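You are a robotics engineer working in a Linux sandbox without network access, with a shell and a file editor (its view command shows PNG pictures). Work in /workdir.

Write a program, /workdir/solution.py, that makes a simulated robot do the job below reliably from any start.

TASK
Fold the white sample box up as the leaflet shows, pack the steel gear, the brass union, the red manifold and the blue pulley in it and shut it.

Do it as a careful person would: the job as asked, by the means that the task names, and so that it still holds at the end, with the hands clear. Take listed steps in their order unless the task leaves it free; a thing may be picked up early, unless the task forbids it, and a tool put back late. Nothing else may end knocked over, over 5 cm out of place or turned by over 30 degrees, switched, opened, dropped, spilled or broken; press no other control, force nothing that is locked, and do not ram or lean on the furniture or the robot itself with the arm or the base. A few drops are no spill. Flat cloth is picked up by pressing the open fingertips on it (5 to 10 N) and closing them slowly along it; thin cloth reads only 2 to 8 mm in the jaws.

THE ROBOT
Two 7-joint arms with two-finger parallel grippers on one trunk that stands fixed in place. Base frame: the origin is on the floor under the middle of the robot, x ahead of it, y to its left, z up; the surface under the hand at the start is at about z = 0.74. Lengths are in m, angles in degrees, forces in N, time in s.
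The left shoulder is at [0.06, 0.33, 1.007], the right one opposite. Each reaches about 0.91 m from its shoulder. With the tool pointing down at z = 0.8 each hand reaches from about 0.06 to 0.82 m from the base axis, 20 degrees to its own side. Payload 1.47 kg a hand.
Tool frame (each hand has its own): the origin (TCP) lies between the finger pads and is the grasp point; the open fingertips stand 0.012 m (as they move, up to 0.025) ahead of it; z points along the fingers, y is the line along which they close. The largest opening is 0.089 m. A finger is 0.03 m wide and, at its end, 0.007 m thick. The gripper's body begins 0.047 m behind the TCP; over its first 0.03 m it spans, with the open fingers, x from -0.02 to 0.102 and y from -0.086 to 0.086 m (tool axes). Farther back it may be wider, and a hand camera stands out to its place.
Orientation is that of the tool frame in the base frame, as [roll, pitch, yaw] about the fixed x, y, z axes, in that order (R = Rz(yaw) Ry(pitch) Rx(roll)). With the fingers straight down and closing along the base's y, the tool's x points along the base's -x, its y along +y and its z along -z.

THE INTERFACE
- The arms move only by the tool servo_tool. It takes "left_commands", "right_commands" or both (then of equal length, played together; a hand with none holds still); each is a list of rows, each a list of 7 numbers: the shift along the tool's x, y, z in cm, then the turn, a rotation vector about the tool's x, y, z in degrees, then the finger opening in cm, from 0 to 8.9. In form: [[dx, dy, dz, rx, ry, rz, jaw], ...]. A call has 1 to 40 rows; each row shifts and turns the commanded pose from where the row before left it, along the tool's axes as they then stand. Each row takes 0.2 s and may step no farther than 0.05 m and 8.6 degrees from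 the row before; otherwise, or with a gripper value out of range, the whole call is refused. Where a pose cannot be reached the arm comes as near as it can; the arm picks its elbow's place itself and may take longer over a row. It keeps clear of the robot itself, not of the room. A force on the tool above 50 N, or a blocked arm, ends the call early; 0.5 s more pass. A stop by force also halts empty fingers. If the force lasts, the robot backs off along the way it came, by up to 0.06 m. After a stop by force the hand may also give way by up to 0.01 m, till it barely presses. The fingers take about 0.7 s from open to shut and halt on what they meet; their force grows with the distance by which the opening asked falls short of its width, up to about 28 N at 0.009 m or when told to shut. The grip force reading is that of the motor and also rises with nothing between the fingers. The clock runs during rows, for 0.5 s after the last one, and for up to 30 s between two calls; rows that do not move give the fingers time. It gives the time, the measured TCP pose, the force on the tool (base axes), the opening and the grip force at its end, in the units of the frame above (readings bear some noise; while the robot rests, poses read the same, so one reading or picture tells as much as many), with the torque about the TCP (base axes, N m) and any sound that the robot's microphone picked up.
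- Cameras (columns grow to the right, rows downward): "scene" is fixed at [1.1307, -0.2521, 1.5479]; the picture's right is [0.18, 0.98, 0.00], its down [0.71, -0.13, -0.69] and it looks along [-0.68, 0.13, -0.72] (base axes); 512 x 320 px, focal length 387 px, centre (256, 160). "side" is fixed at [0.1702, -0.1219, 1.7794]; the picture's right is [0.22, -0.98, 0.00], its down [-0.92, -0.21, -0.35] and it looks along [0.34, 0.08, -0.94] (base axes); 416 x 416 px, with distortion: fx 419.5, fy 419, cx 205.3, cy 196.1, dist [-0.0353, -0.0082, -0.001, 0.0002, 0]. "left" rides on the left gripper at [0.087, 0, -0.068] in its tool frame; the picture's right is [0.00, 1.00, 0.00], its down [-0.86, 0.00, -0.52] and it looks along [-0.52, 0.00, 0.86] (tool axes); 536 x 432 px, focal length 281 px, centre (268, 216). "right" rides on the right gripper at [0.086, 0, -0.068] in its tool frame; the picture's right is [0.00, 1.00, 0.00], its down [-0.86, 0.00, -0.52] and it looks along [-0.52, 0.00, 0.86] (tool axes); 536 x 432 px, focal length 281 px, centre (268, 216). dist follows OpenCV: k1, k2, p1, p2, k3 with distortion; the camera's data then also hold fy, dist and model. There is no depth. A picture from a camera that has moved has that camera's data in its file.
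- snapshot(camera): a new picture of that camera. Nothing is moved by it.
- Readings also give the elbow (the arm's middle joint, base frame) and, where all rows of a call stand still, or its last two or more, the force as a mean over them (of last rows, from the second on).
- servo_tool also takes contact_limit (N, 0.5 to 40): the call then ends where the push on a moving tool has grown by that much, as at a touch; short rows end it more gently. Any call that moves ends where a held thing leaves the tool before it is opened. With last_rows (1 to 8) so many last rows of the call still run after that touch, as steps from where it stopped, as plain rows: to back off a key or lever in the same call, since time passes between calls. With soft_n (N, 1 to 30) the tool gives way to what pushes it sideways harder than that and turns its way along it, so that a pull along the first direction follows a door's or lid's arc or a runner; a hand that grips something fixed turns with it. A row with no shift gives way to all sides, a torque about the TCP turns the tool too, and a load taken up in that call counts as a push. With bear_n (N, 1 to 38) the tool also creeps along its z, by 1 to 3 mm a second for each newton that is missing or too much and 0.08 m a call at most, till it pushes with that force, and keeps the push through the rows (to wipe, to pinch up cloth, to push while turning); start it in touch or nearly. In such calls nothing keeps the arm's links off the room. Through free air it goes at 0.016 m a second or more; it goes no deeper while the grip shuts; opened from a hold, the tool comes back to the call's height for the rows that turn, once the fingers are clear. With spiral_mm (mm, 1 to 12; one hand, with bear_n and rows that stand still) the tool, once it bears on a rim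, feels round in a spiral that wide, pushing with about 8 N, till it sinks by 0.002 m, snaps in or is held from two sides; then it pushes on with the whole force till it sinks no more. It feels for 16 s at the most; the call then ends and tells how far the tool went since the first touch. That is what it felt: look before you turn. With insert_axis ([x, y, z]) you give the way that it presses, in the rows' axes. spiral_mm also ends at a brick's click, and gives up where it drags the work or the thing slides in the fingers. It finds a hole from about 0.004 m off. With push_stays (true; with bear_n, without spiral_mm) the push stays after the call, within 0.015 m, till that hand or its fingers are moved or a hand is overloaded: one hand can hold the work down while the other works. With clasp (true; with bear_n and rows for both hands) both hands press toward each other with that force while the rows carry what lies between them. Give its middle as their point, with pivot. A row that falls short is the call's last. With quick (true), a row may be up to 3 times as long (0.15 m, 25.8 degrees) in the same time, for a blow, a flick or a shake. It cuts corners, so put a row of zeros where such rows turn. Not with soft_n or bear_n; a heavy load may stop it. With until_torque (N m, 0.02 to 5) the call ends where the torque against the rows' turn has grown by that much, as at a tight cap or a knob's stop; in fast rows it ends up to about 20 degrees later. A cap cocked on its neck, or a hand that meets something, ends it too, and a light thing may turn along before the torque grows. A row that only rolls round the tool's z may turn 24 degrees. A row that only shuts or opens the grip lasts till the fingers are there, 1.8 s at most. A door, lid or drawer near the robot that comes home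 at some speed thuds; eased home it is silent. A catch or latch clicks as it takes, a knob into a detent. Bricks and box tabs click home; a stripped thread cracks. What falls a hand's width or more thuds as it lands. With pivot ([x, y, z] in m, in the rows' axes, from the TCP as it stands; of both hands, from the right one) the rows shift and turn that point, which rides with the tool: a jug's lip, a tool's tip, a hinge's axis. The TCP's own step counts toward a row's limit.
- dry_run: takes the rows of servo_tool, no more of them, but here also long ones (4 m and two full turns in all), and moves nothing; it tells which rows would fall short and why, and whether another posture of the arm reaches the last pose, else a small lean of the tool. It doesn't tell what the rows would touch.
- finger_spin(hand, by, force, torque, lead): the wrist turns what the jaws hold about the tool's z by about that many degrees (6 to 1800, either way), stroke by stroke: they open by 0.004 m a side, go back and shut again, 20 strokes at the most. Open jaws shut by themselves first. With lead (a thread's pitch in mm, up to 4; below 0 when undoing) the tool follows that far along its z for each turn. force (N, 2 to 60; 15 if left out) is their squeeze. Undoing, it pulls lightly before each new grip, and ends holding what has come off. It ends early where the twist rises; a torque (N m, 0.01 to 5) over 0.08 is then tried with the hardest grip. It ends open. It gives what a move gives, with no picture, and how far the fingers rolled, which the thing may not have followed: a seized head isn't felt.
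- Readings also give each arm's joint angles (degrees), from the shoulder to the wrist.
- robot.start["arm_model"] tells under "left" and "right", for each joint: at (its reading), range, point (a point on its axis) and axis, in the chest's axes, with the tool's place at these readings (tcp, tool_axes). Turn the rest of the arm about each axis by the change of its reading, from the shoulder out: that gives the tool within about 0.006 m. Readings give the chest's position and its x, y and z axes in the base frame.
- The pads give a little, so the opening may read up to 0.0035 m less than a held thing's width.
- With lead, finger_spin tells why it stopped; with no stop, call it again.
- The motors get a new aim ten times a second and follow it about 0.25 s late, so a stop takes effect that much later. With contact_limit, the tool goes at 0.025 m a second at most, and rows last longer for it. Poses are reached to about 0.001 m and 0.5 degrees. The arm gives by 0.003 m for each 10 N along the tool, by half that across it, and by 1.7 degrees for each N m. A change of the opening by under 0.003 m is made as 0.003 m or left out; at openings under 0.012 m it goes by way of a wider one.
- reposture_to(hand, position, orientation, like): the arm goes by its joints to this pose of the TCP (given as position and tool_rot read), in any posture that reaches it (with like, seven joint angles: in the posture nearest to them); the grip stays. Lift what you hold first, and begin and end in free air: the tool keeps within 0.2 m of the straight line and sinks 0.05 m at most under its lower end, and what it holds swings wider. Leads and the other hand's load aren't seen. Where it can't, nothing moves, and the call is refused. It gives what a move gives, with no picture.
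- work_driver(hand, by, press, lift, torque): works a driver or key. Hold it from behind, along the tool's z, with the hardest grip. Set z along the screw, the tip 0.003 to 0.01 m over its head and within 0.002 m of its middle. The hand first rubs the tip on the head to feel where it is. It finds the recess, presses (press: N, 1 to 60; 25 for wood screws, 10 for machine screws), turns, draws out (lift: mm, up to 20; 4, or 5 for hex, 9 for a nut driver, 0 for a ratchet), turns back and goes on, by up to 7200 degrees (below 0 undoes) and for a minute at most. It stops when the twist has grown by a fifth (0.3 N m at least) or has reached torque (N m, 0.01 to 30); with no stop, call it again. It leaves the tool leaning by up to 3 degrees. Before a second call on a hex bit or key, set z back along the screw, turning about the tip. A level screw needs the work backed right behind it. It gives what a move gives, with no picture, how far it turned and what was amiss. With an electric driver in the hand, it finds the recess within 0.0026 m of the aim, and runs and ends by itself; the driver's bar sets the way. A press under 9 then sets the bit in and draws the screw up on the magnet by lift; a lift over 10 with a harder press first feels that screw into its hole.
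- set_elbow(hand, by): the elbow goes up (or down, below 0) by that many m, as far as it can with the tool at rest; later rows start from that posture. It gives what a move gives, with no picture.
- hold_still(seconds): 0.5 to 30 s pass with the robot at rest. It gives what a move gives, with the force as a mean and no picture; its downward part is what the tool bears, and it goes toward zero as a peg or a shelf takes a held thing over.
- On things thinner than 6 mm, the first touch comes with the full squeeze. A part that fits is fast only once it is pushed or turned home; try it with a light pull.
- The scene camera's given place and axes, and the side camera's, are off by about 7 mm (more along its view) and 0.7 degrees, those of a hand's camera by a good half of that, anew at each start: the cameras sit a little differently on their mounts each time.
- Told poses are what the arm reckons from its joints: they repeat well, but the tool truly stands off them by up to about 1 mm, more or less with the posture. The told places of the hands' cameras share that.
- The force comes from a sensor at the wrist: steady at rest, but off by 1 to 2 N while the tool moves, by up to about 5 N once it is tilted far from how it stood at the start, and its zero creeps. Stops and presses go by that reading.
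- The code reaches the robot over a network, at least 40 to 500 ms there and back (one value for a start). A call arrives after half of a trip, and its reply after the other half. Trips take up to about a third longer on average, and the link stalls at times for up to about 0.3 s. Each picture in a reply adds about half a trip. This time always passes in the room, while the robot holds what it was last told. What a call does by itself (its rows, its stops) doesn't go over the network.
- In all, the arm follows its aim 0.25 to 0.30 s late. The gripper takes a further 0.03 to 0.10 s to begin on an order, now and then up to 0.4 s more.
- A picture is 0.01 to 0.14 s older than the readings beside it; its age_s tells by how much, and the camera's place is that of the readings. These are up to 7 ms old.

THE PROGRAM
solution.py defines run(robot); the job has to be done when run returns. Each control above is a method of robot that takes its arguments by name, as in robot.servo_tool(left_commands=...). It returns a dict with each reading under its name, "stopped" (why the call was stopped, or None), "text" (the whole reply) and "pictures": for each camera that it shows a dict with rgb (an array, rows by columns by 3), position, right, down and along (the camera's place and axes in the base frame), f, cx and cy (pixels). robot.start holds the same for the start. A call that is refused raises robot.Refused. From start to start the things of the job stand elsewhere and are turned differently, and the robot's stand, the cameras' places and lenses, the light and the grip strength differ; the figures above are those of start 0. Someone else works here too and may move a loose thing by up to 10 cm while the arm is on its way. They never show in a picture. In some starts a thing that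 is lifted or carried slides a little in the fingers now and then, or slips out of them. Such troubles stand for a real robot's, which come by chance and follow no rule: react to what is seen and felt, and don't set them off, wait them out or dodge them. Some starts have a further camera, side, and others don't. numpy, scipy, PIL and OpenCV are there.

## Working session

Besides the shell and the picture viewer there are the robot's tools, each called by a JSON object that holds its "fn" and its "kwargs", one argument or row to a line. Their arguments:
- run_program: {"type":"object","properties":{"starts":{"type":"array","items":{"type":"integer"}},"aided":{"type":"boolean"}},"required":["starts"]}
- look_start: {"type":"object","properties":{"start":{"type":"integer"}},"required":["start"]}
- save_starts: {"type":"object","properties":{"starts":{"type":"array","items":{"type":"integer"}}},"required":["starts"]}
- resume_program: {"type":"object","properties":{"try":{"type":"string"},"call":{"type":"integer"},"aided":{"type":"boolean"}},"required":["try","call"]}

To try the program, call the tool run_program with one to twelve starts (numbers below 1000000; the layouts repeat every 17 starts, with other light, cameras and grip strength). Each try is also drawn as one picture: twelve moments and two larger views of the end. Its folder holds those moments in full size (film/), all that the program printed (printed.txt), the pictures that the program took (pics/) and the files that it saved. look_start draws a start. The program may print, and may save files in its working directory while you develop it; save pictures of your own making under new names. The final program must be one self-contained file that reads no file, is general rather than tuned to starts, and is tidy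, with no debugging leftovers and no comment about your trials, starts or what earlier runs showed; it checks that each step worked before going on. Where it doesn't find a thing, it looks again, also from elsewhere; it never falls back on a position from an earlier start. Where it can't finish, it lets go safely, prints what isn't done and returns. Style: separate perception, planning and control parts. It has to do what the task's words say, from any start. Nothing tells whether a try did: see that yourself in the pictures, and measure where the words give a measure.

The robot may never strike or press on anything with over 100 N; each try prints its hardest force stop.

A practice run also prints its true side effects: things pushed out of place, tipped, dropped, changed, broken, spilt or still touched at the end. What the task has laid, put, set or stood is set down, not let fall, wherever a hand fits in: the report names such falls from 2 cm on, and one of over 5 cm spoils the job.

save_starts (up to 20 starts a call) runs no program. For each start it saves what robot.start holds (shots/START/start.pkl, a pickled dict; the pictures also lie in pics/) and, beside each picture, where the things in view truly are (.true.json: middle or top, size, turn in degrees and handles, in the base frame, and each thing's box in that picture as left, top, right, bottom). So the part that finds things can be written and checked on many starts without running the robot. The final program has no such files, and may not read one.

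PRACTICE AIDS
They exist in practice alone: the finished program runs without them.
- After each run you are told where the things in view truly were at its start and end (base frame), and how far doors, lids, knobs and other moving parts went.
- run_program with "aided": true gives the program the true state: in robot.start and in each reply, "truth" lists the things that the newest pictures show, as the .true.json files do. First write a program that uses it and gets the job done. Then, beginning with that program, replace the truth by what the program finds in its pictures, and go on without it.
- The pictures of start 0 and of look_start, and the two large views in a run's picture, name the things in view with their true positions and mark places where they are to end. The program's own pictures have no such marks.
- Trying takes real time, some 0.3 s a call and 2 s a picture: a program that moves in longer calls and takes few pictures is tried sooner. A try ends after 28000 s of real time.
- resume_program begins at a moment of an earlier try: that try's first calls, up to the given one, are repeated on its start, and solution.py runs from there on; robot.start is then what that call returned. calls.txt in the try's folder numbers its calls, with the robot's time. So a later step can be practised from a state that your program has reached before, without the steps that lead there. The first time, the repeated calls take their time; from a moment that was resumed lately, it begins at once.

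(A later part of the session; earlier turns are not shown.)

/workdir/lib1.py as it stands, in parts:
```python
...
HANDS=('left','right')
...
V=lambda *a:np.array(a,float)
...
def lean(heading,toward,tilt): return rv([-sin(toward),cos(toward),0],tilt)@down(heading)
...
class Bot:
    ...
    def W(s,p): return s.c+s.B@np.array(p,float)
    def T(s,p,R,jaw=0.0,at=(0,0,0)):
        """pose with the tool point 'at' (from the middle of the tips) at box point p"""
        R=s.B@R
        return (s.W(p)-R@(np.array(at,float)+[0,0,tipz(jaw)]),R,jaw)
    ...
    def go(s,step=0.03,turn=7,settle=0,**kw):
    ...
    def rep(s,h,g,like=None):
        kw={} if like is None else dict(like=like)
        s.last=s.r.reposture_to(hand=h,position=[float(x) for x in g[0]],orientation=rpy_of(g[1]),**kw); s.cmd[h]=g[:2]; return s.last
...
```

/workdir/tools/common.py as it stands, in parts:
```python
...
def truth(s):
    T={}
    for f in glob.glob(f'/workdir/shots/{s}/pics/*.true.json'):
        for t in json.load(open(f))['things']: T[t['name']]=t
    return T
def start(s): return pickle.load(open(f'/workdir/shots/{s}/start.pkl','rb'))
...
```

```bash
cd /workdir; for r in 029 030 031 032; do echo "== $r"; awk '/^def run\(/,0' runs/${r}_start0/solution.py; done; echo; diff <(sed -n '/^def pinch/,/^$/p' runs/030_start0/solution.py) <(sed -n '/^def pinch/,/^$/p' steps1.py); cat runs/030_start0/printed.txt | cut -c1-260; cat runs/031_start0/printed.txt | cut -c1-260
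```

```text
== 029
def run(robot):
    b=Bot(robot)
    drag(b,(0.475,0.03),0)
    side(b,1); side(b,-1)
    ears(b,-1,(166,)); b.show('ears'); ears(b,1,(160,)); b.show('ears')
    b.hide=('LBE','RBE')
    tongue_up(b); roll(b); pinch(b)
    b.snap('scene','right')
== 030
def run(robot):
    b=Bot(robot); b.hide=('LBE','RBE')
    T=b.T; R=down(0); S=lambda t:b.show(t+' f%.0f'%b.last['right_finger_force'],['right'])
    H3=V(0,-0.0898,0.0526)
    def G(a,r,back=-0.0985):
        p=H3+r*V(0,cos(a),-sin(a))+0.0015*V(0,sin(a),cos(a)); J=p[1]-back
        return T(p,R,J,(0,-J/2,0))
    for a in (40,50,60,68):
        b.go(right=G(a,0.045),step=0.004,settle=1); S('down %d'%a)
    z=b.tip('right')[2]
    for J in (0.022,0.017,0.013,0.009,0.0):
        z+=np.clip(b.F('right')[2]+1,-2,6)*0.0004
        b.go(right=T([0,-0.098+max(J,0.009)/2,z],R,J),step=0.002,settle=2); S('shut %d'%(J*1000))
    print(b.last['text'][-400:])
    b.snap('right')
    b.go(right=T([0,-0.0932,z],R,0.04),settle=2); S('opened')
    b.rel('right',[0,0,0.08]); S('up')
== 031
def run(robot):
    b=Bot(robot); b.hide=('LBE','RBE')
    T=b.T; R=down(0); S=lambda t:b.show(t+' f%.0f'%b.last['right_finger_force'],['right'])
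    b.go(right=[T([0,-0.088,0.09],R),T([0,-0.088,0.062],R)])
    b.rel('right',[0,0,-0.015],contact_limit=3); S('touch')
    for f in (8,16,24,32,40):
        b.bear(n=1,right=(0,0,f)); S('press')
    b.rel('right',[0,0,0.06]); S('up'); print(b.last['text'])
    b.snap('right')
== 032
def run(robot):
    b=Bot(robot); b.hide=('FW','IW','LFE','RFE','WT','LS','RS')
    T=b.T
    b.touch=b.pose('left'); b.jaw['left']=0; b.jaw['right']=0
    b.rel('left',[0,0,0.1]); b.frame(); b.show('start')
    b.go(left=T([0,0.3,0.15],down(90)))
    b.go(right=T([0,0.0,0.15],down(90)))
    wing(b,1,156)
    b.snap('left')
    b.go(right=T([0,0.0,0.15],down(90)))
    wing(b,-1,156)
    b.snap('left')
    flap(b,160)
    b.snap('left'); b.show('end')

16,32c16
< def run(robot):
<     b=Bot(robot); b.hide=('LBE','RBE')
<     T=b.T; R=down(0); S=lambda t:b.show(t+' f%.0f'%b.last['right_finger_force'],['right'])
<     H3=V(0,-0.0898,0.0526)
<     def G(a,r,back=-0.0985):
<         p=H3+r*V(0,cos(a),-sin(a))+0.0015*V(0,sin(a),cos(a)); J=p[1]-back
<         return T(p,R,J,(0,-J/2,0))
<     for a in (40,50,60,68):
<         b.go(right=G(a,0.045),step=0.004,settle=1); S('down %d'%a)
<     z=b.tip('right')[2]
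<     for J in (0.022,0.017,0.013,0.009,0.0):
<         z+=np.clip(b.F('right')[2]+1,-2,6)*0.0004
<         b.go(right=T([0,-0.098+max(J,0.009)/2,z],R,J),step=0.002,settle=2); S('shut %d'%(J*1000))
<     print(b.last['text'][-400:])
<     b.snap('right')
<     b.go(right=T([0,-0.0932,z],R,0.04),settle=2); S('opened')
<     b.rel('right',[0,0,0.08]); S('up')
---
> 
down 40 f2 t 274.6 |r [ -0.5 -76.6  23.9] F[-0.5 -0.2  3.1] w43 | [0.479, 0.029, 0.741] -3.0 0 FW=90 IW=35 LFE=93 LS=90 RFE=90 RS=90 WT=94 
down 50 f1 t 276.5 |r [ -0.1 -78.3  19.9] F[0.8 1.9 1.9] w40 | [0.479, 0.029, 0.741] -3.0 0 FW=90 IW=38 LFE=92 LS=90 RFE=90 RS=90 WT=97 STOP stopped in row 3 (right hand): the held thing left the tool; the comma
down 60 f2 t 277.8 |r [  0.3 -82.8  13.4] F[-0.   2.1  3.3] w33 | [0.479, 0.029, 0.741] -3.0 0 FW=90 IW=51 LFE=91 LS=90 RFE=90 RS=90 WT=98 
down 68 f1 t 278.9 |r [  0.3 -84.7  11.1] F[-0.1  2.6  3.1] w28 | [0.479, 0.029, 0.741] -3.0 0 FW=90 IW=57 LFE=90 LS=90 RFE=90 RS=90 WT=98 
shut 22 f7 t 280.4 |r [  0.2 -86.6  10.9] F[0.6 4.2 0. ] w24 | [0.479, 0.028, 0.741] -3.0 0 FW=89 IW=63 LFE=90 LS=90 RFE=90 RS=90 WT=97 
shut 17 f13 t 282.0 |r [ -0.  -87.7  10.9] F[ 1.2  6.1 -1.3] w23 | [0.479, 0.028, 0.741] -3.0 0 FW=89 IW=72 LFE=90 LS=90 RFE=90 RS=90 WT=90 
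shut 13 f12 t 284.1 |r [  0.2 -90.7  11.4] F[ 1.4  6.  -1.3] w18 | [0.479, 0.028, 0.741] -3.0 0 FW=89 IW=91 LFE=90 LS=90 RFE=90 RS=90 WT=78 
shut 9 f14 t 286.1 |r [ -0.1 -92.6  11.6] F[0.3 4.2 1.8] w14 | [0.479, 0.028, 0.741] -3.0 0 FW=89 IW=103 LFE=90 LS=90 RFE=90 RS=90 WT=71 
shut 0 f28 t 287.7 |r [  0.2 -95.2  11.6] F[-0.4  0.2  0. ] w9 | [0.479, 0.027, 0.741] -3.0 0 FW=90 IW=110 LFE=90 LS=90 RFE=90 RS=90 WT=71 
t_mean force: [-0.28, 0.59, -0.01]
right_wrist_torque: [-0.01, 0.18, -0.01]
right_width: 0.0093
right_finger_force: 27.5
right_joint angles: [20.4, 22.2, 12.1, 123.3, -7.8, 35.5, 41.0]
right_elbow: [0.2041, -0.2653, 1.2591]
right joints allow a turn about the tool's z of: [180.0, -250.0]
chest position: [-0.0006, 0.0002, 1.007]
chest axes: [[1.0, 0.0, 0.0006], [0.0, 1.0, 0.0], [-0.0006, 0.0, 1.0]]
opened f0 t 289.7 |r [ -0.1 -94.8  12.4] F[0.2 0.2 0. ] w40 | [0.479, 0.027, 0.741] -3.0 0 FW=90 IW=102 LFE=90 LS=90 RFE=90 RS=90 WT=77 
up f0 t 291.8 |r [  1.1 -94.5  91.7] F[0.1 0.  0. ] w40 | [0.479, 0.027, 0.741] -3.0 0 FW=90 IW=101 LFE=90 LS=90 RFE=90 RS=90 WT=78 
touch f22 t 294.4 |r [ -0.7 -88.1  54.5] F[ 0.2 -0.2  0.3] w0 | [0.479, 0.027, 0.741] -3.0 0 FW=90 IW=97 LFE=90 LS=90 RFE=90 RS=90 WT=82 STOP stopped in row 1 (right hand): the force on the tool changed by as muc heard: click, click ('heard', 'click, click') (
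press f21 t 295.5 |r [ -0.7 -87.9  54. ] F[-2.5 -1.   4.8] w0 | [0.479, 0.027, 0.741] -3.0 0 FW=90 IW=97 LFE=90 LS=90 RFE=90 RS=90 WT=82 
press f21 t 296.6 |r [ -0.5 -86.8  53.2] F[-3.4 -0.8 10.9] w0 | [0.479, 0.027, 0.741] -3.0 0 FW=90 IW=97 LFE=90 LS=90 RFE=90 RS=90 WT=82 
press f22 t 297.8 |r [  0.9 -86.6  52. ] F[-0.5 -0.3 15.7] w0 | [0.479, 0.027, 0.741] -3.0 0 FW=90 IW=91 LFE=90 LS=90 RFE=90 RS=90 WT=88 
press f21 t 298.9 |r [  0.7 -86.3  50.9] F[-3.4 -3.7 26.2] w0 | [0.479, 0.027, 0.741] -3.0 0 FW=90 IW=85 LFE=90 LS=90 RFE=90 RS=90 WT=94 
press f21 t 300.0 |r [  0.8 -86.3  50.7] F[-4.4 -3.5 33.5] w0 | [0.479, 0.027, 0.741] -3.0 0 FW=90 IW=85 LFE=90 LS=90 RFE=90 RS=90 WT=94 
up f21 t 301.4 |r [ -5.3 -91.4  89.9] F[0.1 0.  0. ] w0 | [0.479, 0.027, 0.741] -3.0 0 FW=90 IW=85 LFE=90 LS=90 RFE=90 RS=90 WT=94 
time: 301.4
left_position: [0.4814, 0.0849, 0.7706]
left_tool_rot: [178.2, 22.2, 86.6]
left_ft_force: [-0.6, 2.4, 33.4]
left_still pressing with: 34
left_wrist_torque: [0.25, -0.03, 0.02]
left_width: 0.0
left_finger_force: 21.9
left_joint angles: [22.2, 19.9, 4.1, 130.5, 45.2, 26.2, 72.5]
left_elbow: [0.1961, 0.27, 1.2649]
right_position: [0.4688, -0.0636, 0.8543]
right_tool_rot: [-180.0, -0.1, -2.9]
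right_ft_force: [0.1, 0.0, 0.0]
right_wrist_torque: [-0.01, 0.03, 0.0]
right_width: 0.0
right_finger_force: 21.0
right_joint angles: [19.6, 12.3, 13.9, 122.0, -4.1, 46.1, 39.0]
right_elbow: [0.161, -0.281, 1.282]
right joints allow a turn about the tool's z of: [140.0, -250.0]
chest position: [-0.0004, -0.0002, 1.007]
chest axes: [[1.0, 0.0, 0.0006], [0.0, 1.0, 0.0], [-0.0006, 0.0, 1.0]]
```

```bash
cd /workdir; cat tools/common.py tools/ortho.py tools/mont.py tools/last.sh; ls runs | tail -40 | tr '\n' ' '; cat shots/0/pics/000_scene.true.json | head -c 5000
```

```text
import json,glob,pickle,numpy as np,cv2
def truth(s):
    T={}
    for f in glob.glob(f'/workdir/shots/{s}/pics/*.true.json'):
        for t in json.load(open(f))['things']: T[t['name']]=t
    return T
def start(s): return pickle.load(open(f'/workdir/shots/{s}/start.pkl','rb'))
def load(path):
    c=json.load(open(path.replace('.png','.json')))
    c={k:(np.array(v) if isinstance(v,list) else v) for k,v in c.items()}
    c['rgb']=cv2.imread(path)[...,::-1].copy(); return c
def proj(c,P):
    P=P-c['position']; z=P@c['along']; x=(P@c['right'])/z; y=(P@c['down'])/z
    if 'dist' in c:
        k1,k2,p1,p2,k3=c['dist']; r=x*x+y*y; g=1+k1*r+k2*r*r+k3*r**3
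        x,y=x*g+2*p1*x*y+p2*(r+2*x*x),y*g+p1*(r+2*y*y)+2*p2*x*y
    return c['cx']+c['f']*x,c['cy']+c.get('fy',c['f'])*y
import sys; sys.path.insert(0,'/workdir/tools')
from common import *; from mont import mont
def ortho(c,res=0.0035):
    xs=np.arange(1.0,0.15,-res); ys=np.arange(0.7,-0.7,-res)
    P=np.stack([*np.meshgrid(xs,ys,indexing='ij'),np.full((len(xs),len(ys)),0.74)],-1)
    u,v=proj(c,P); im=cv2.remap(np.ascontiguousarray(c['rgb'][...,::-1]),u.astype('f4'),v.astype('f4'),cv2.INTER_LINEAR)
    for x in np.arange(0.2,1.0,0.1):
        r=int((1-x)/res); cv2.line(im,(0,r),(12,r),(0,255,255),1); cv2.putText(im,'%.1f'%x,(13,r+4),0,0.33,(0,255,255),1)
    for y in np.arange(-0.6,0.7,0.2):
        r=int((0.7-y)/res); cv2.line(im,(r,0),(r,8),(0,255,255),1); cv2.putText(im,'%.1f'%y,(r-8,18),0,0.33,(0,255,255),1)
    return im
if __name__=='__main__':
    ims=[]
    for s in range(17):
        im=ortho(load(f'/workdir/shots/{s}/pics/000_{sys.argv[1]}.png')); cv2.putText(im,str(s),(360,230),0,0.7,(0,0,255),2); ims.append(im)
    mont(ims,4)
import sys, cv2, numpy as np
def mont(paths, cols, scale=1.0, out='/workdir/tmp/m.png', labels=True):
    ims=[]
    for p in paths:
        im=cv2.imread(p) if isinstance(p,str) else p
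        if im is None: continue
        im=cv2.resize(im,None,fx=scale,fy=scale,interpolation=cv2.INTER_CUBIC if scale>1 else cv2.INTER_AREA)
        if labels and isinstance(p,str):
            cv2.putText(im,'/'.join(p.split('/')[-3:]),(3,12),cv2.FONT_HERSHEY_SIMPLEX,0.4,(0,255,255),1)
        ims.append(im)
    h=max(i.shape[0] for i in ims); w=max(i.shape[1] for i in ims)
    rows=(len(ims)+cols-1)//cols
    M=np.zeros((rows*h,cols*w,3),np.uint8)
    for k,i in enumerate(ims):
        r,c=divmod(k,cols); M[r*h:r*h+i.shape[0],c*w:c*w+i.shape[1]]=i
    cv2.imwrite(out,M)
if __name__=='__main__':
    mont(sys.argv[4:],int(sys.argv[2]),float(sys.argv[3]),sys.argv[1])
#!/bin/bash
d=$(ls -d /workdir/runs/* | sort | tail -${1:-1} | head -1); echo $d; cut -c1-${2:-230} $d/printed.txt
002_start2 003_start0 004_start0 005_start0 006_start0 007_start0 008_start0 009_start0 010_start0 011_start0 012_start0 013_start0 014_start0 015_start0 016_start0 017_start0 018_start0 019_start0 020_start0 021_start0 022_start0 023_start0 024_start0 025_start0 026_start0 027_start0 028_start0 029_start0 030_start0 031_start0 032_start0 033_start0 034_start0 035_start0 036_start0 037_start0 038_start0 {"time_s": 0.0, "things": [{"name": "white sample box", "centre": [0.447, 0.0, 0.741], "size": [0.183, 0.193, 0.003], "yaw": -10.0, "tilt": 0, "foot_top_z": [0.74, 0.743], "box": [264, 152, 339, 202]}, {"name": "steel gear", "centre": [0.616, -0.354, 0.748], "size": [0.047, 0.047, 0.016], "yaw": -10.0, "tilt": 0, "foot_top_z": [0.74, 0.756], "box": [161, 237, 183, 258]}, {"name": "white sample box inside", "top": [0.447, 0.002, 0.743], "size": [0.156, 0.156], "yaw": -10.0}, {"name": "brass union", "centre": [0.467, -0.336, 0.751], "size": [0.052, 0.025, 0.022], "yaw": -12.0, "tilt": 0, "foot_top_z":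 [0.74, 0.762], "box": [171, 187, 182, 205]}, {"name": "red manifold", "centre": [0.684, -0.426, 0.749], "size": [0.06, 0.03, 0.018], "yaw": 4.0, "tilt": 0, "foot_top_z": [0.74, 0.758], "box": [132, 264, 149, 294]}, {"name": "blue pulley", "centre": [0.608, -0.245, 0.749], "size": [0.046, 0.044, 0.018], "yaw": -15.0, "tilt": 0, "foot_top_z": [0.74, 0.758], "box": [208, 227, 228, 247]}, {"name": "white sample box back wall", "centre": [0.467, 0.121, 0.741], "moves": "turns", "axis": [0.99, -0.17, 0.0], "pivot": [0.463, 0.096, 0.741], "now": -0.0, "shut_open": [90.0, 0.0], "box": [329, 152, 359, 202]}, {"name": "white sample box right side", "centre": [0.562, -0.02, 0.741], "moves": "turns", "axis": [-0.17, -0.99, 0.0], "pivot": [0.537, -0.015, 0.741], "now": 0.0, "shut_open": [90.0, 0.0], "box": [266, 202, 341, 219]}, {"name": "white sample box left side", "centre": [0.331, 0.02, 0.741], "moves": "turns", "axis": [0.17, 0.99, 0.0], "pivot": [0.357, 0.016, 0.741], "now": 0.0, "shut_open": [90.0, 0.0], "box": [264, 140, 328, 153]}, {"name": "white sample box front wall", "centre": [0.426, -0.12, 0.741], "moves": "turns", "axis": [-0.99, 0.17, 0.0], "pivot": [0.43, -0.095, 0.741], "now": -0.0, "shut_open": [90.0, 0.0], "box": [246, 152, 266, 203]}, {"name": "white sample box right back ear", "centre": [0.583, 0.1, 0.741], "handles": [[0.582, 0.123, 0.741]], "moves": "turns", "axis": [0.99, -0.17, 0.0], "pivot": [0.579, 0.072, 0.741], "now": 0.0, "shut_open": [90.0, 0.0], "box": [338, 202, 363, 218]}, {"name": "white sample box left back ear", "centre": [0.352, 0.14, 0.741], "handles": [[0.366, 0.16, 0.741]], "moves": "turns", "axis": [0.99, -0.17, 0.0], "pivot": [0.347, 0.112, 0.741], "now": 0.0, "shut_open": [90.0, 0.0], "box": [326, 141, 348, 152]}, {"name": "white sample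 box wall top", "centre": [0.421, -0.149, 0.741], "moves": "turns", "axis": [-0.99, 0.17, 0.0], "pivot": [0.422, -0.145, 0.741], "now": -0.0, "shut_open": [90.0, 0.0], "box": [243, 153, 246, 202]}, {"name": "white sample box right front ear", "centre": [0.541, -0.14, 0.741], "handles": [[0.533, -0.162, 0.741]], "moves": "turns", "axis": [-0.99, 0.17, 0.0], "pivot": [0.547, -0.111, 0.741], "now": -0.0, "shut_open": [90.0, 0.0], "box": [244, 203, 267, 218]}, {"name": "white sample box left front ear", "centre": [0.311, -0.1, 0.741], "handles": [[0.317, -0.124, 0.741]], "moves": "turns", "axis": [-0.99, 0.17, 0.0], "pivot": [0.315, -0.071, 0.741], "now": -0.0, "shut_open": [90.0, 0.0], "box": [245, 141, 265, 152]}, {"name": "white sample box inner wall", "centre": [0.416, -0.177, 0.741], "handles": [[0.413, -0.193, 0.741]], "moves": "turns", "axis": [-0.99, 0.17, 0.0], "pivot": [0.42, -0.152, 0.741], "now": -0.0, "shut_open": [90.0, 0.0], "box": [224, 153, 244, 202]}]}
```

```bash
cd /workdir; python3 tools/ortho.py scene; ls tmp | head -50; ls runs/003_start0/pics | head -60
```

```text
m.png
m1.png
m2.png
m3.png
000_left.json
000_left.png
000_right.json
000_right.png
000_scene.json
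000_scene.png
000_side.json
000_side.png
002_left.json
002_left.png
004_left.json
004_left.png
007_left.json
007_left.png
009_left.json
009_left.png
011_left.json
011_left.png
014_left.json
014_left.png
```

View /workdir/tmp/m.png

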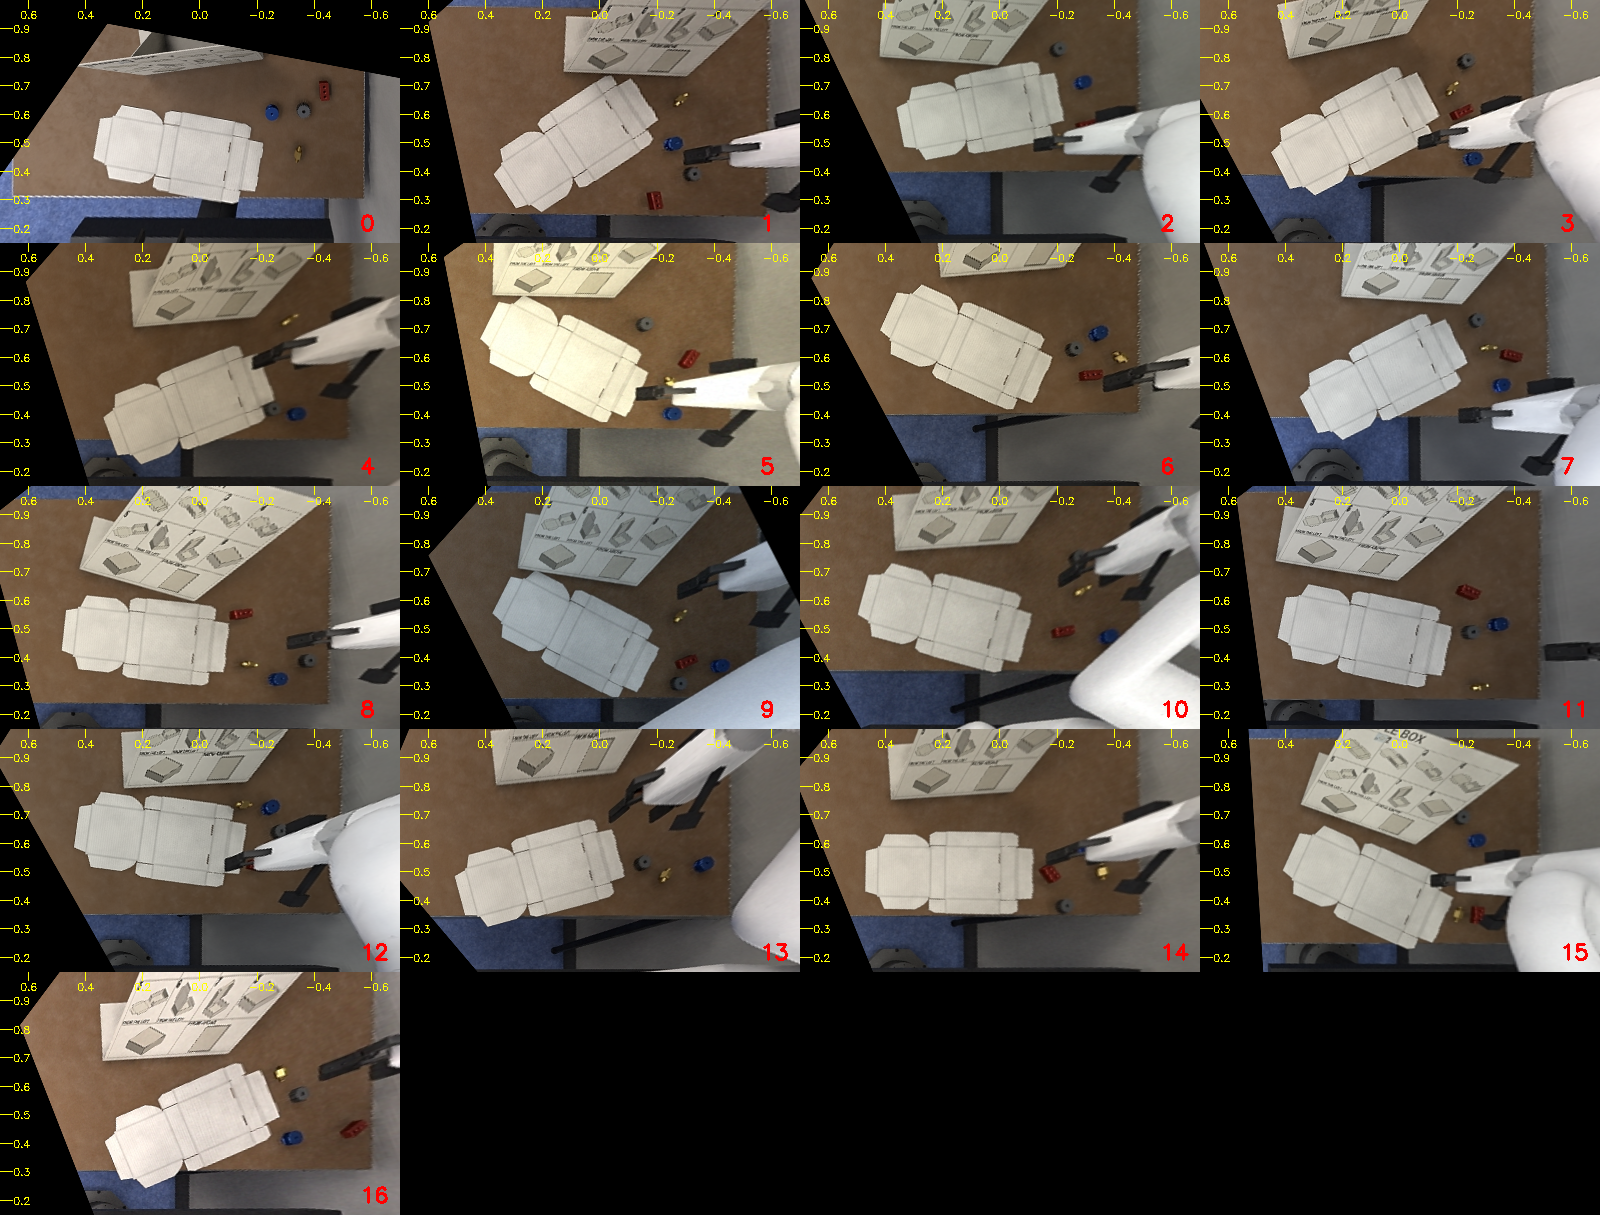

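View /workdir/runs/003_start0/pics/014_left.png

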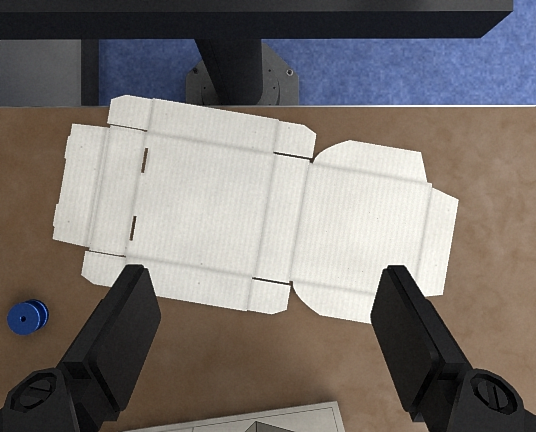

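```bash
cd /workdir; cat > tmp/a.py <<'E'
import sys; sys.path.insert(0,'tools')
from common import *
for s in range(17):
    d=start(s); T=truth(s)
    print(s,d['left_position'],d['left_joint angles'][-1],d['right_position'],d['right_joint angles'][-1],T['white sample box']['foot_top_z'],T['white sample box']['size'],list(d['pictures']),np.round(d['pictures']['scene']['position'],2))
d=start(1); print([k for k in d]); print(d['text'][-900:]); print({k:(v if k!='rgb' else v.shape) for k,v in d['pictures']['left'].items()})
print(d['arm_model']['left'])
E
python3 tmp/a.py; ls runs/037_start0/pics runs/038_start0/pics | head -60; ls -la --time-style=full-iso runs/029_start0 runs/028_start0| head -30
```

```text
0 [0.4627, 0.0192, 0.9975] -141.1 [0.4126, -0.4805, 1.0797] 141.1 [0.74, 0.743] [0.183, 0.193, 0.003] ['scene', 'right', 'left', 'side'] [ 1.13 -0.25  1.55]
1 [0.3885, 0.0471, 1.0615] -140.3 [0.3661, -0.282, 1.0766] -150.8 [0.74, 0.743] [0.183, 0.193, 0.003] ['scene', 'right', 'left', 'side'] [0.3  0.66 1.52]
2 [0.4586, 0.063, 1.0068] -146.1 [0.3907, -0.2474, 1.0675] -154.9 [0.74, 0.743] [0.183, 0.193, 0.003] ['scene', 'right', 'left', 'side'] [0.39 0.63 1.52]
3 [0.4471, 0.118, 0.9831] -151.1 [0.4327, -0.2773, 1.023] -169.0 [0.74, 0.743] [0.183, 0.193, 0.003] ['scene', 'right', 'left', 'side'] [0.28 0.74 1.54]
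4 [0.4592, 0.0574, 0.9965] -145.5 [0.4039, -0.3432, 1.0563] 155.8 [0.74, 0.743] [0.183, 0.193, 0.003] ['scene', 'right', 'left', 'side'] [0.25 0.67 1.46]
5 [0.4523, 0.0972, 0.995] -149.5 [0.4051, -0.2234, 1.0531] -161.9 [0.74, 0.743] [0.183, 0.193, 0.003] ['scene', 'right', 'left', 'side'] [0.41 0.72 1.49]
6 [0.3908, 0.0272, 1.0807] -138.4 [0.3755, -0.3804, 1.0658] 148.4 [0.74, 0.743] [0.183, 0.193, 0.003] ['scene', 'right', 'left', 'side'] [0.24 0.64 1.52]
7 [0.3889, 0.0463, 1.0815] -139.8 [0.422, -0.4177, 1.0393] 146.0 [0.74, 0.743] [0.183, 0.193, 0.003] ['scene', 'right', 'left', 'side'] [0.37 0.57 1.58]
8 [0.3843, 0.0761, 1.0557] -141.6 [0.4337, -0.3524, 0.9818] 136.1 [0.74, 0.743] [0.183, 0.193, 0.003] ['scene', 'right', 'left', 'side'] [0.2  1.04 1.68]
9 [0.4623, 0.0231, 1.0662] -141.8 [0.4336, -0.472, 1.0479] 148.1 [0.74, 0.743] [0.183, 0.193, 0.003] ['scene', 'right', 'left', 'side'] [0.22 0.61 1.53]
10 [0.4474, 0.1172, 1.0515] -150.0 [0.3432, -0.1891, 0.9864] -155.7 [0.74, 0.743] [0.183, 0.193, 0.003] ['scene', 'right', 'left', 'side'] [-0.03  0.97  1.72]
11 [0.3897, 0.0354, 1.0823] -138.4 [0.4933, -0.3907, 0.9935] 150.5 [0.74, 0.743] [0.183, 0.193, 0.003] ['scene', 'right', 'left', 'side'] [0.36 0.79 1.48]
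12 [0.4522, 0.0985, 0.9957] -149.7 [0.4214, -0.1907, 1.0426] -154.6 [0.74, 0.743] [0.183, 0.193, 0.003] ['scene', 'right', 'left', 'side'] [0.3  0.62 1.52]
13 [0.4978, 0.1519, 0.9786] -157.8 [0.4187, -0.1979, 1.0608] -155.7 [0.74, 0.743] [0.183, 0.193, 0.003] ['scene', 'right', 'left', 'side'] [0.06 0.72 1.45]
14 [0.454, 0.0903, 0.9783] -148.7 [0.476, -0.2566, 0.9874] -166.0 [0.74, 0.743] [0.183, 0.193, 0.003] ['scene', 'right', 'left', 'side'] [0.25 0.78 1.48]
15 [0.4574, 0.0718, 1.0087] -147.0 [0.3367, -0.1995, 0.9974] -157.3 [0.74, 0.743] [0.183, 0.193, 0.003] ['scene', 'right', 'left', 'side'] [0.42 0.64 1.62]
16 [0.462, 0.0281, 1.0247] -142.3 [0.4088, -0.4935, 1.0383] 142.3 [0.74, 0.743] [0.183, 0.193, 0.003] ['scene', 'right', 'left', 'side'] [0.24 0.7  1.39]
['stopped', 'text', 'time', 'left_position', 'left_tool_rot', 'left_ft_force', 'left_wrist_torque', 'left_width', 'left_finger_force', 'left_joint angles', 'left_elbow', 'right_position', 'right_tool_rot', 'right_ft_force', 'right_wrist_torque', 'right_width', 'right_finger_force', 'right_joint angles', 'right_elbow', 'chest position', 'chest axes', 'pictures', 'arm_model']
time: 0.0
left_position: [0.3885, 0.0471, 1.0615]
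left_tool_rot: [180.0, 0.0, 180.0]
left_ft_force: [0.0, 0.0, 0.0]
left_wrist_torque: [0.0, 0.0, 0.0]
left_width: 0.089
left_finger_force: 0.1
left_joint angles: [32.7, -9.0, 7.3, 111.1, 1.2, 77.9, -140.3]
left_elbow: [0.061, 0.3208, 1.305]
right_position: [0.3661, -0.282, 1.0766]
right_tool_rot: [-179.9, 0.0, -179.9]
right_ft_force: [0.0, 0.0, 0.0]
right_wrist_torque: [0.0, 0.0, 0.0]
right_width: 0.089
right_finger_force: 0.0
right_joint angles: [52.2, -39.7, -29.6, 127.9, -18.5, 88.1, -150.8]
right_elbow: [-0.013, -0.4661, 1.2619]
chest position: [-0.0002, -0.0001, 1.0069]
chest axes: [[1.0, -0.0002, 0.0], [0.0002, 1.0, 0.0], [0.0, 0.0, 1.0]]
{'position': array([0.3021, 0.0475, 1.1298]), 'right': array([1.7e-03, 1.0e+00, 8.0e-04]), 'down': array([ 0.8561, -0.0018,  0.5167]), 'along': array([ 5.167e-01, -1.000e-04, -8.561e-01]), 'f': 281.0, 'cx': 268.0, 'cy': 216.0, 'age_s': 0.021, 'rgb': (432, 536, 3)}
{'at': [32.69, -9.03, 7.35, 111.08, 1.18, 77.87, -140.33], 'range': [[-175.0, 175.0], [-116.0, 118.0], [-175.0, 175.0], [-3.0, 181.0], [-175.0, 175.0], [-95.0, 178.0], [-175.0, 175.0]], 'point': [[0.06, 0.33, 0.0], [0.06, 0.33, 0.0], [0.0213, 0.3548, 0.2894], [0.0609, 0.3214, 0.2975], [0.3301, 0.0959, 0.3014], [0.3301, 0.0959, 0.3014], [0.3886, 0.0474, 0.2044]], 'axis': [[0.0, 0.0, -1.0], [0.54, 0.8416, 0.0], [0.1322, -0.0848, -0.9876], [0.6419, 0.7665, 0.0201], [-0.7523, 0.6245, 0.2099], [0.6387, 0.7695, -0.0001], [-0.0001, 0.0003, 1.0]], 'slides': [False, False, False, False, False, False, False], 'tcp': [0.3886, 0.0473, 0.0546], 'tool_axes': [[-1.0, 0.0003, -0.0001], [0.0003, 1.0, -0.0003], [0.0001, -0.0003, -1.0]]}
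runs/037_start0/pics:
294_scene.json
294_scene.png
296_right.json
296_right.png
298_right.json
298_right.png
300_right.json
300_right.png
302_right.json
302_right.png
333_right.json
333_right.png

runs/038_start0/pics:
359_scene.json
359_scene.png
360_right.json
360_right.png
385_scene.json
385_scene.png
386_right.json
386_right.png
runs/028_start0:
total 1472
drwxr-xr-x  4 agent agent    4096 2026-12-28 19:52:14.021504030 +0000 .
drwxr-xr-x 39 agent agent    4096 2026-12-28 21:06:11.977304726 +0000 ..
-rw-r--r--  1 agent agent    3102 1970-01-01 00:00:00.000000000 +0000 calls.txt
drwxr-xr-x  2 agent agent    4096 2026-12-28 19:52:14.009504031 +0000 film
-rw-r--r--  1 agent agent 1461431 1970-01-01 00:00:00.000000000 +0000 film.png
drwxr-xr-x  2 agent agent    4096 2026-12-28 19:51:37.009641777 +0000 pics
-rw-r--r--  1 agent agent    5336 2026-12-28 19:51:34.955800784 +0000 printed.txt
-rw-r--r--  1 agent agent   13071 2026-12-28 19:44:49.361136233 +0000 solution.py

runs/029_start0:
total 1496
drwxr-xr-x  4 agent agent    4096 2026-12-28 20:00:49.065480900 +0000 .
drwxr-xr-x 39 agent agent    4096 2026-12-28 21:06:11.977304726 +0000 ..
-rw-r--r--  1 agent agent    3333 1970-01-01 00:00:00.000000000 +0000 calls.txt
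drwxr-xr-x  2 agent agent    4096 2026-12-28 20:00:49.053480901 +0000 film
-rw-r--r--  1 agent agent 1479842 1970-01-01 00:00:00.000000000 +0000 film.png
drwxr-xr-x  2 agent agent    4096 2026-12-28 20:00:32.702300177 +0000 pics
-rw-r--r--  1 agent agent   11180 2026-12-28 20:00:31.649481682 +0000 printed.txt
-rw-r--r--  1 agent agent   13414 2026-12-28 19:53:06.741277424 +0000 solution.py
```

```bash
cd /workdir; cat > exp.py <<'E'
def cam_pose(x,y,h,heading=0,tilt=31,jaw=0.0):
    R=lean(heading,heading+180,tilt); return (V(x,y,0.74+h)-R@V(0.087,0,-0.068),R,jaw)
def run(robot):
    b=Bot(robot); S={'left':1,'right':-1}
    b.go(**{h:(V(0.36,0.32*S[h],1.08),b.cmd[h][1],0.0) for h in HANDS},step=0.04)
    for h in HANDS:
        r=b.rep(h,cam_pose(0.42,0.30*S[h],0.42,0,38),like=[0,0,0,100,0,90,0]); print(h,r['time'],r[h+'_joint angles'],r['stopped'])
    def snap(*cs):
        for c in cs: r=robot.snapshot(camera=c)
        return r
    b.go(left=cam_pose(0.42,0.30,0.42,0,38),right=cam_pose(0.42,-0.30,0.42,0,38),settle=2)
    r=snap('left','right','scene'); print([k for k in r])
    b.go(left=cam_pose(0.50,0.42,0.42,0,31,0.089),right=cam_pose(0.50,-0.1,0.42,0,31,0.089),settle=2)
    snap('left','right')
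    c=b.W([0,0.085,0]); x=min(c[0],0.52)
    for hd,dy in ((0,0),(90,0.0),(-90,-0.15)):
        b.go(right=[cam_pose(x,c[1]+dy,0.36,hd/2),cam_pose(x,c[1]+dy,0.36,hd)] if hd>=0 else [cam_pose(x,c[1]+dy,0.36,0),cam_pose(x,c[1]+dy,0.36,hd)],left=cam_pose(0.42,0.50,0.42),settle=2)
        r=b.last; print(hd,np.round(np.array(r['right_position'])-b.cmd['right'][0],4),r['right_joint angles'],r['stopped']); snap('right')
    b.go(right=cam_pose(0.42,-0.35,0.42))
    for hd,dy in ((0,0),(-90,0.0),(90,0.15)):
        b.go(left=[cam_pose(x,c[1]+dy,0.36,hd/2),cam_pose(x,c[1]+dy,0.36,hd)] if hd<=0 else [cam_pose(x,c[1]+dy,0.36,0),cam_pose(x,c[1]+dy,0.36,hd)],settle=2)
        r=b.last; print(hd,np.round(np.array(r['left_position'])-b.cmd['left'][0],4),r['left_joint angles'],r['stopped']); snap('left')
E
cat lib1.py exp.py > solution.py
```

```text
(no output)
```

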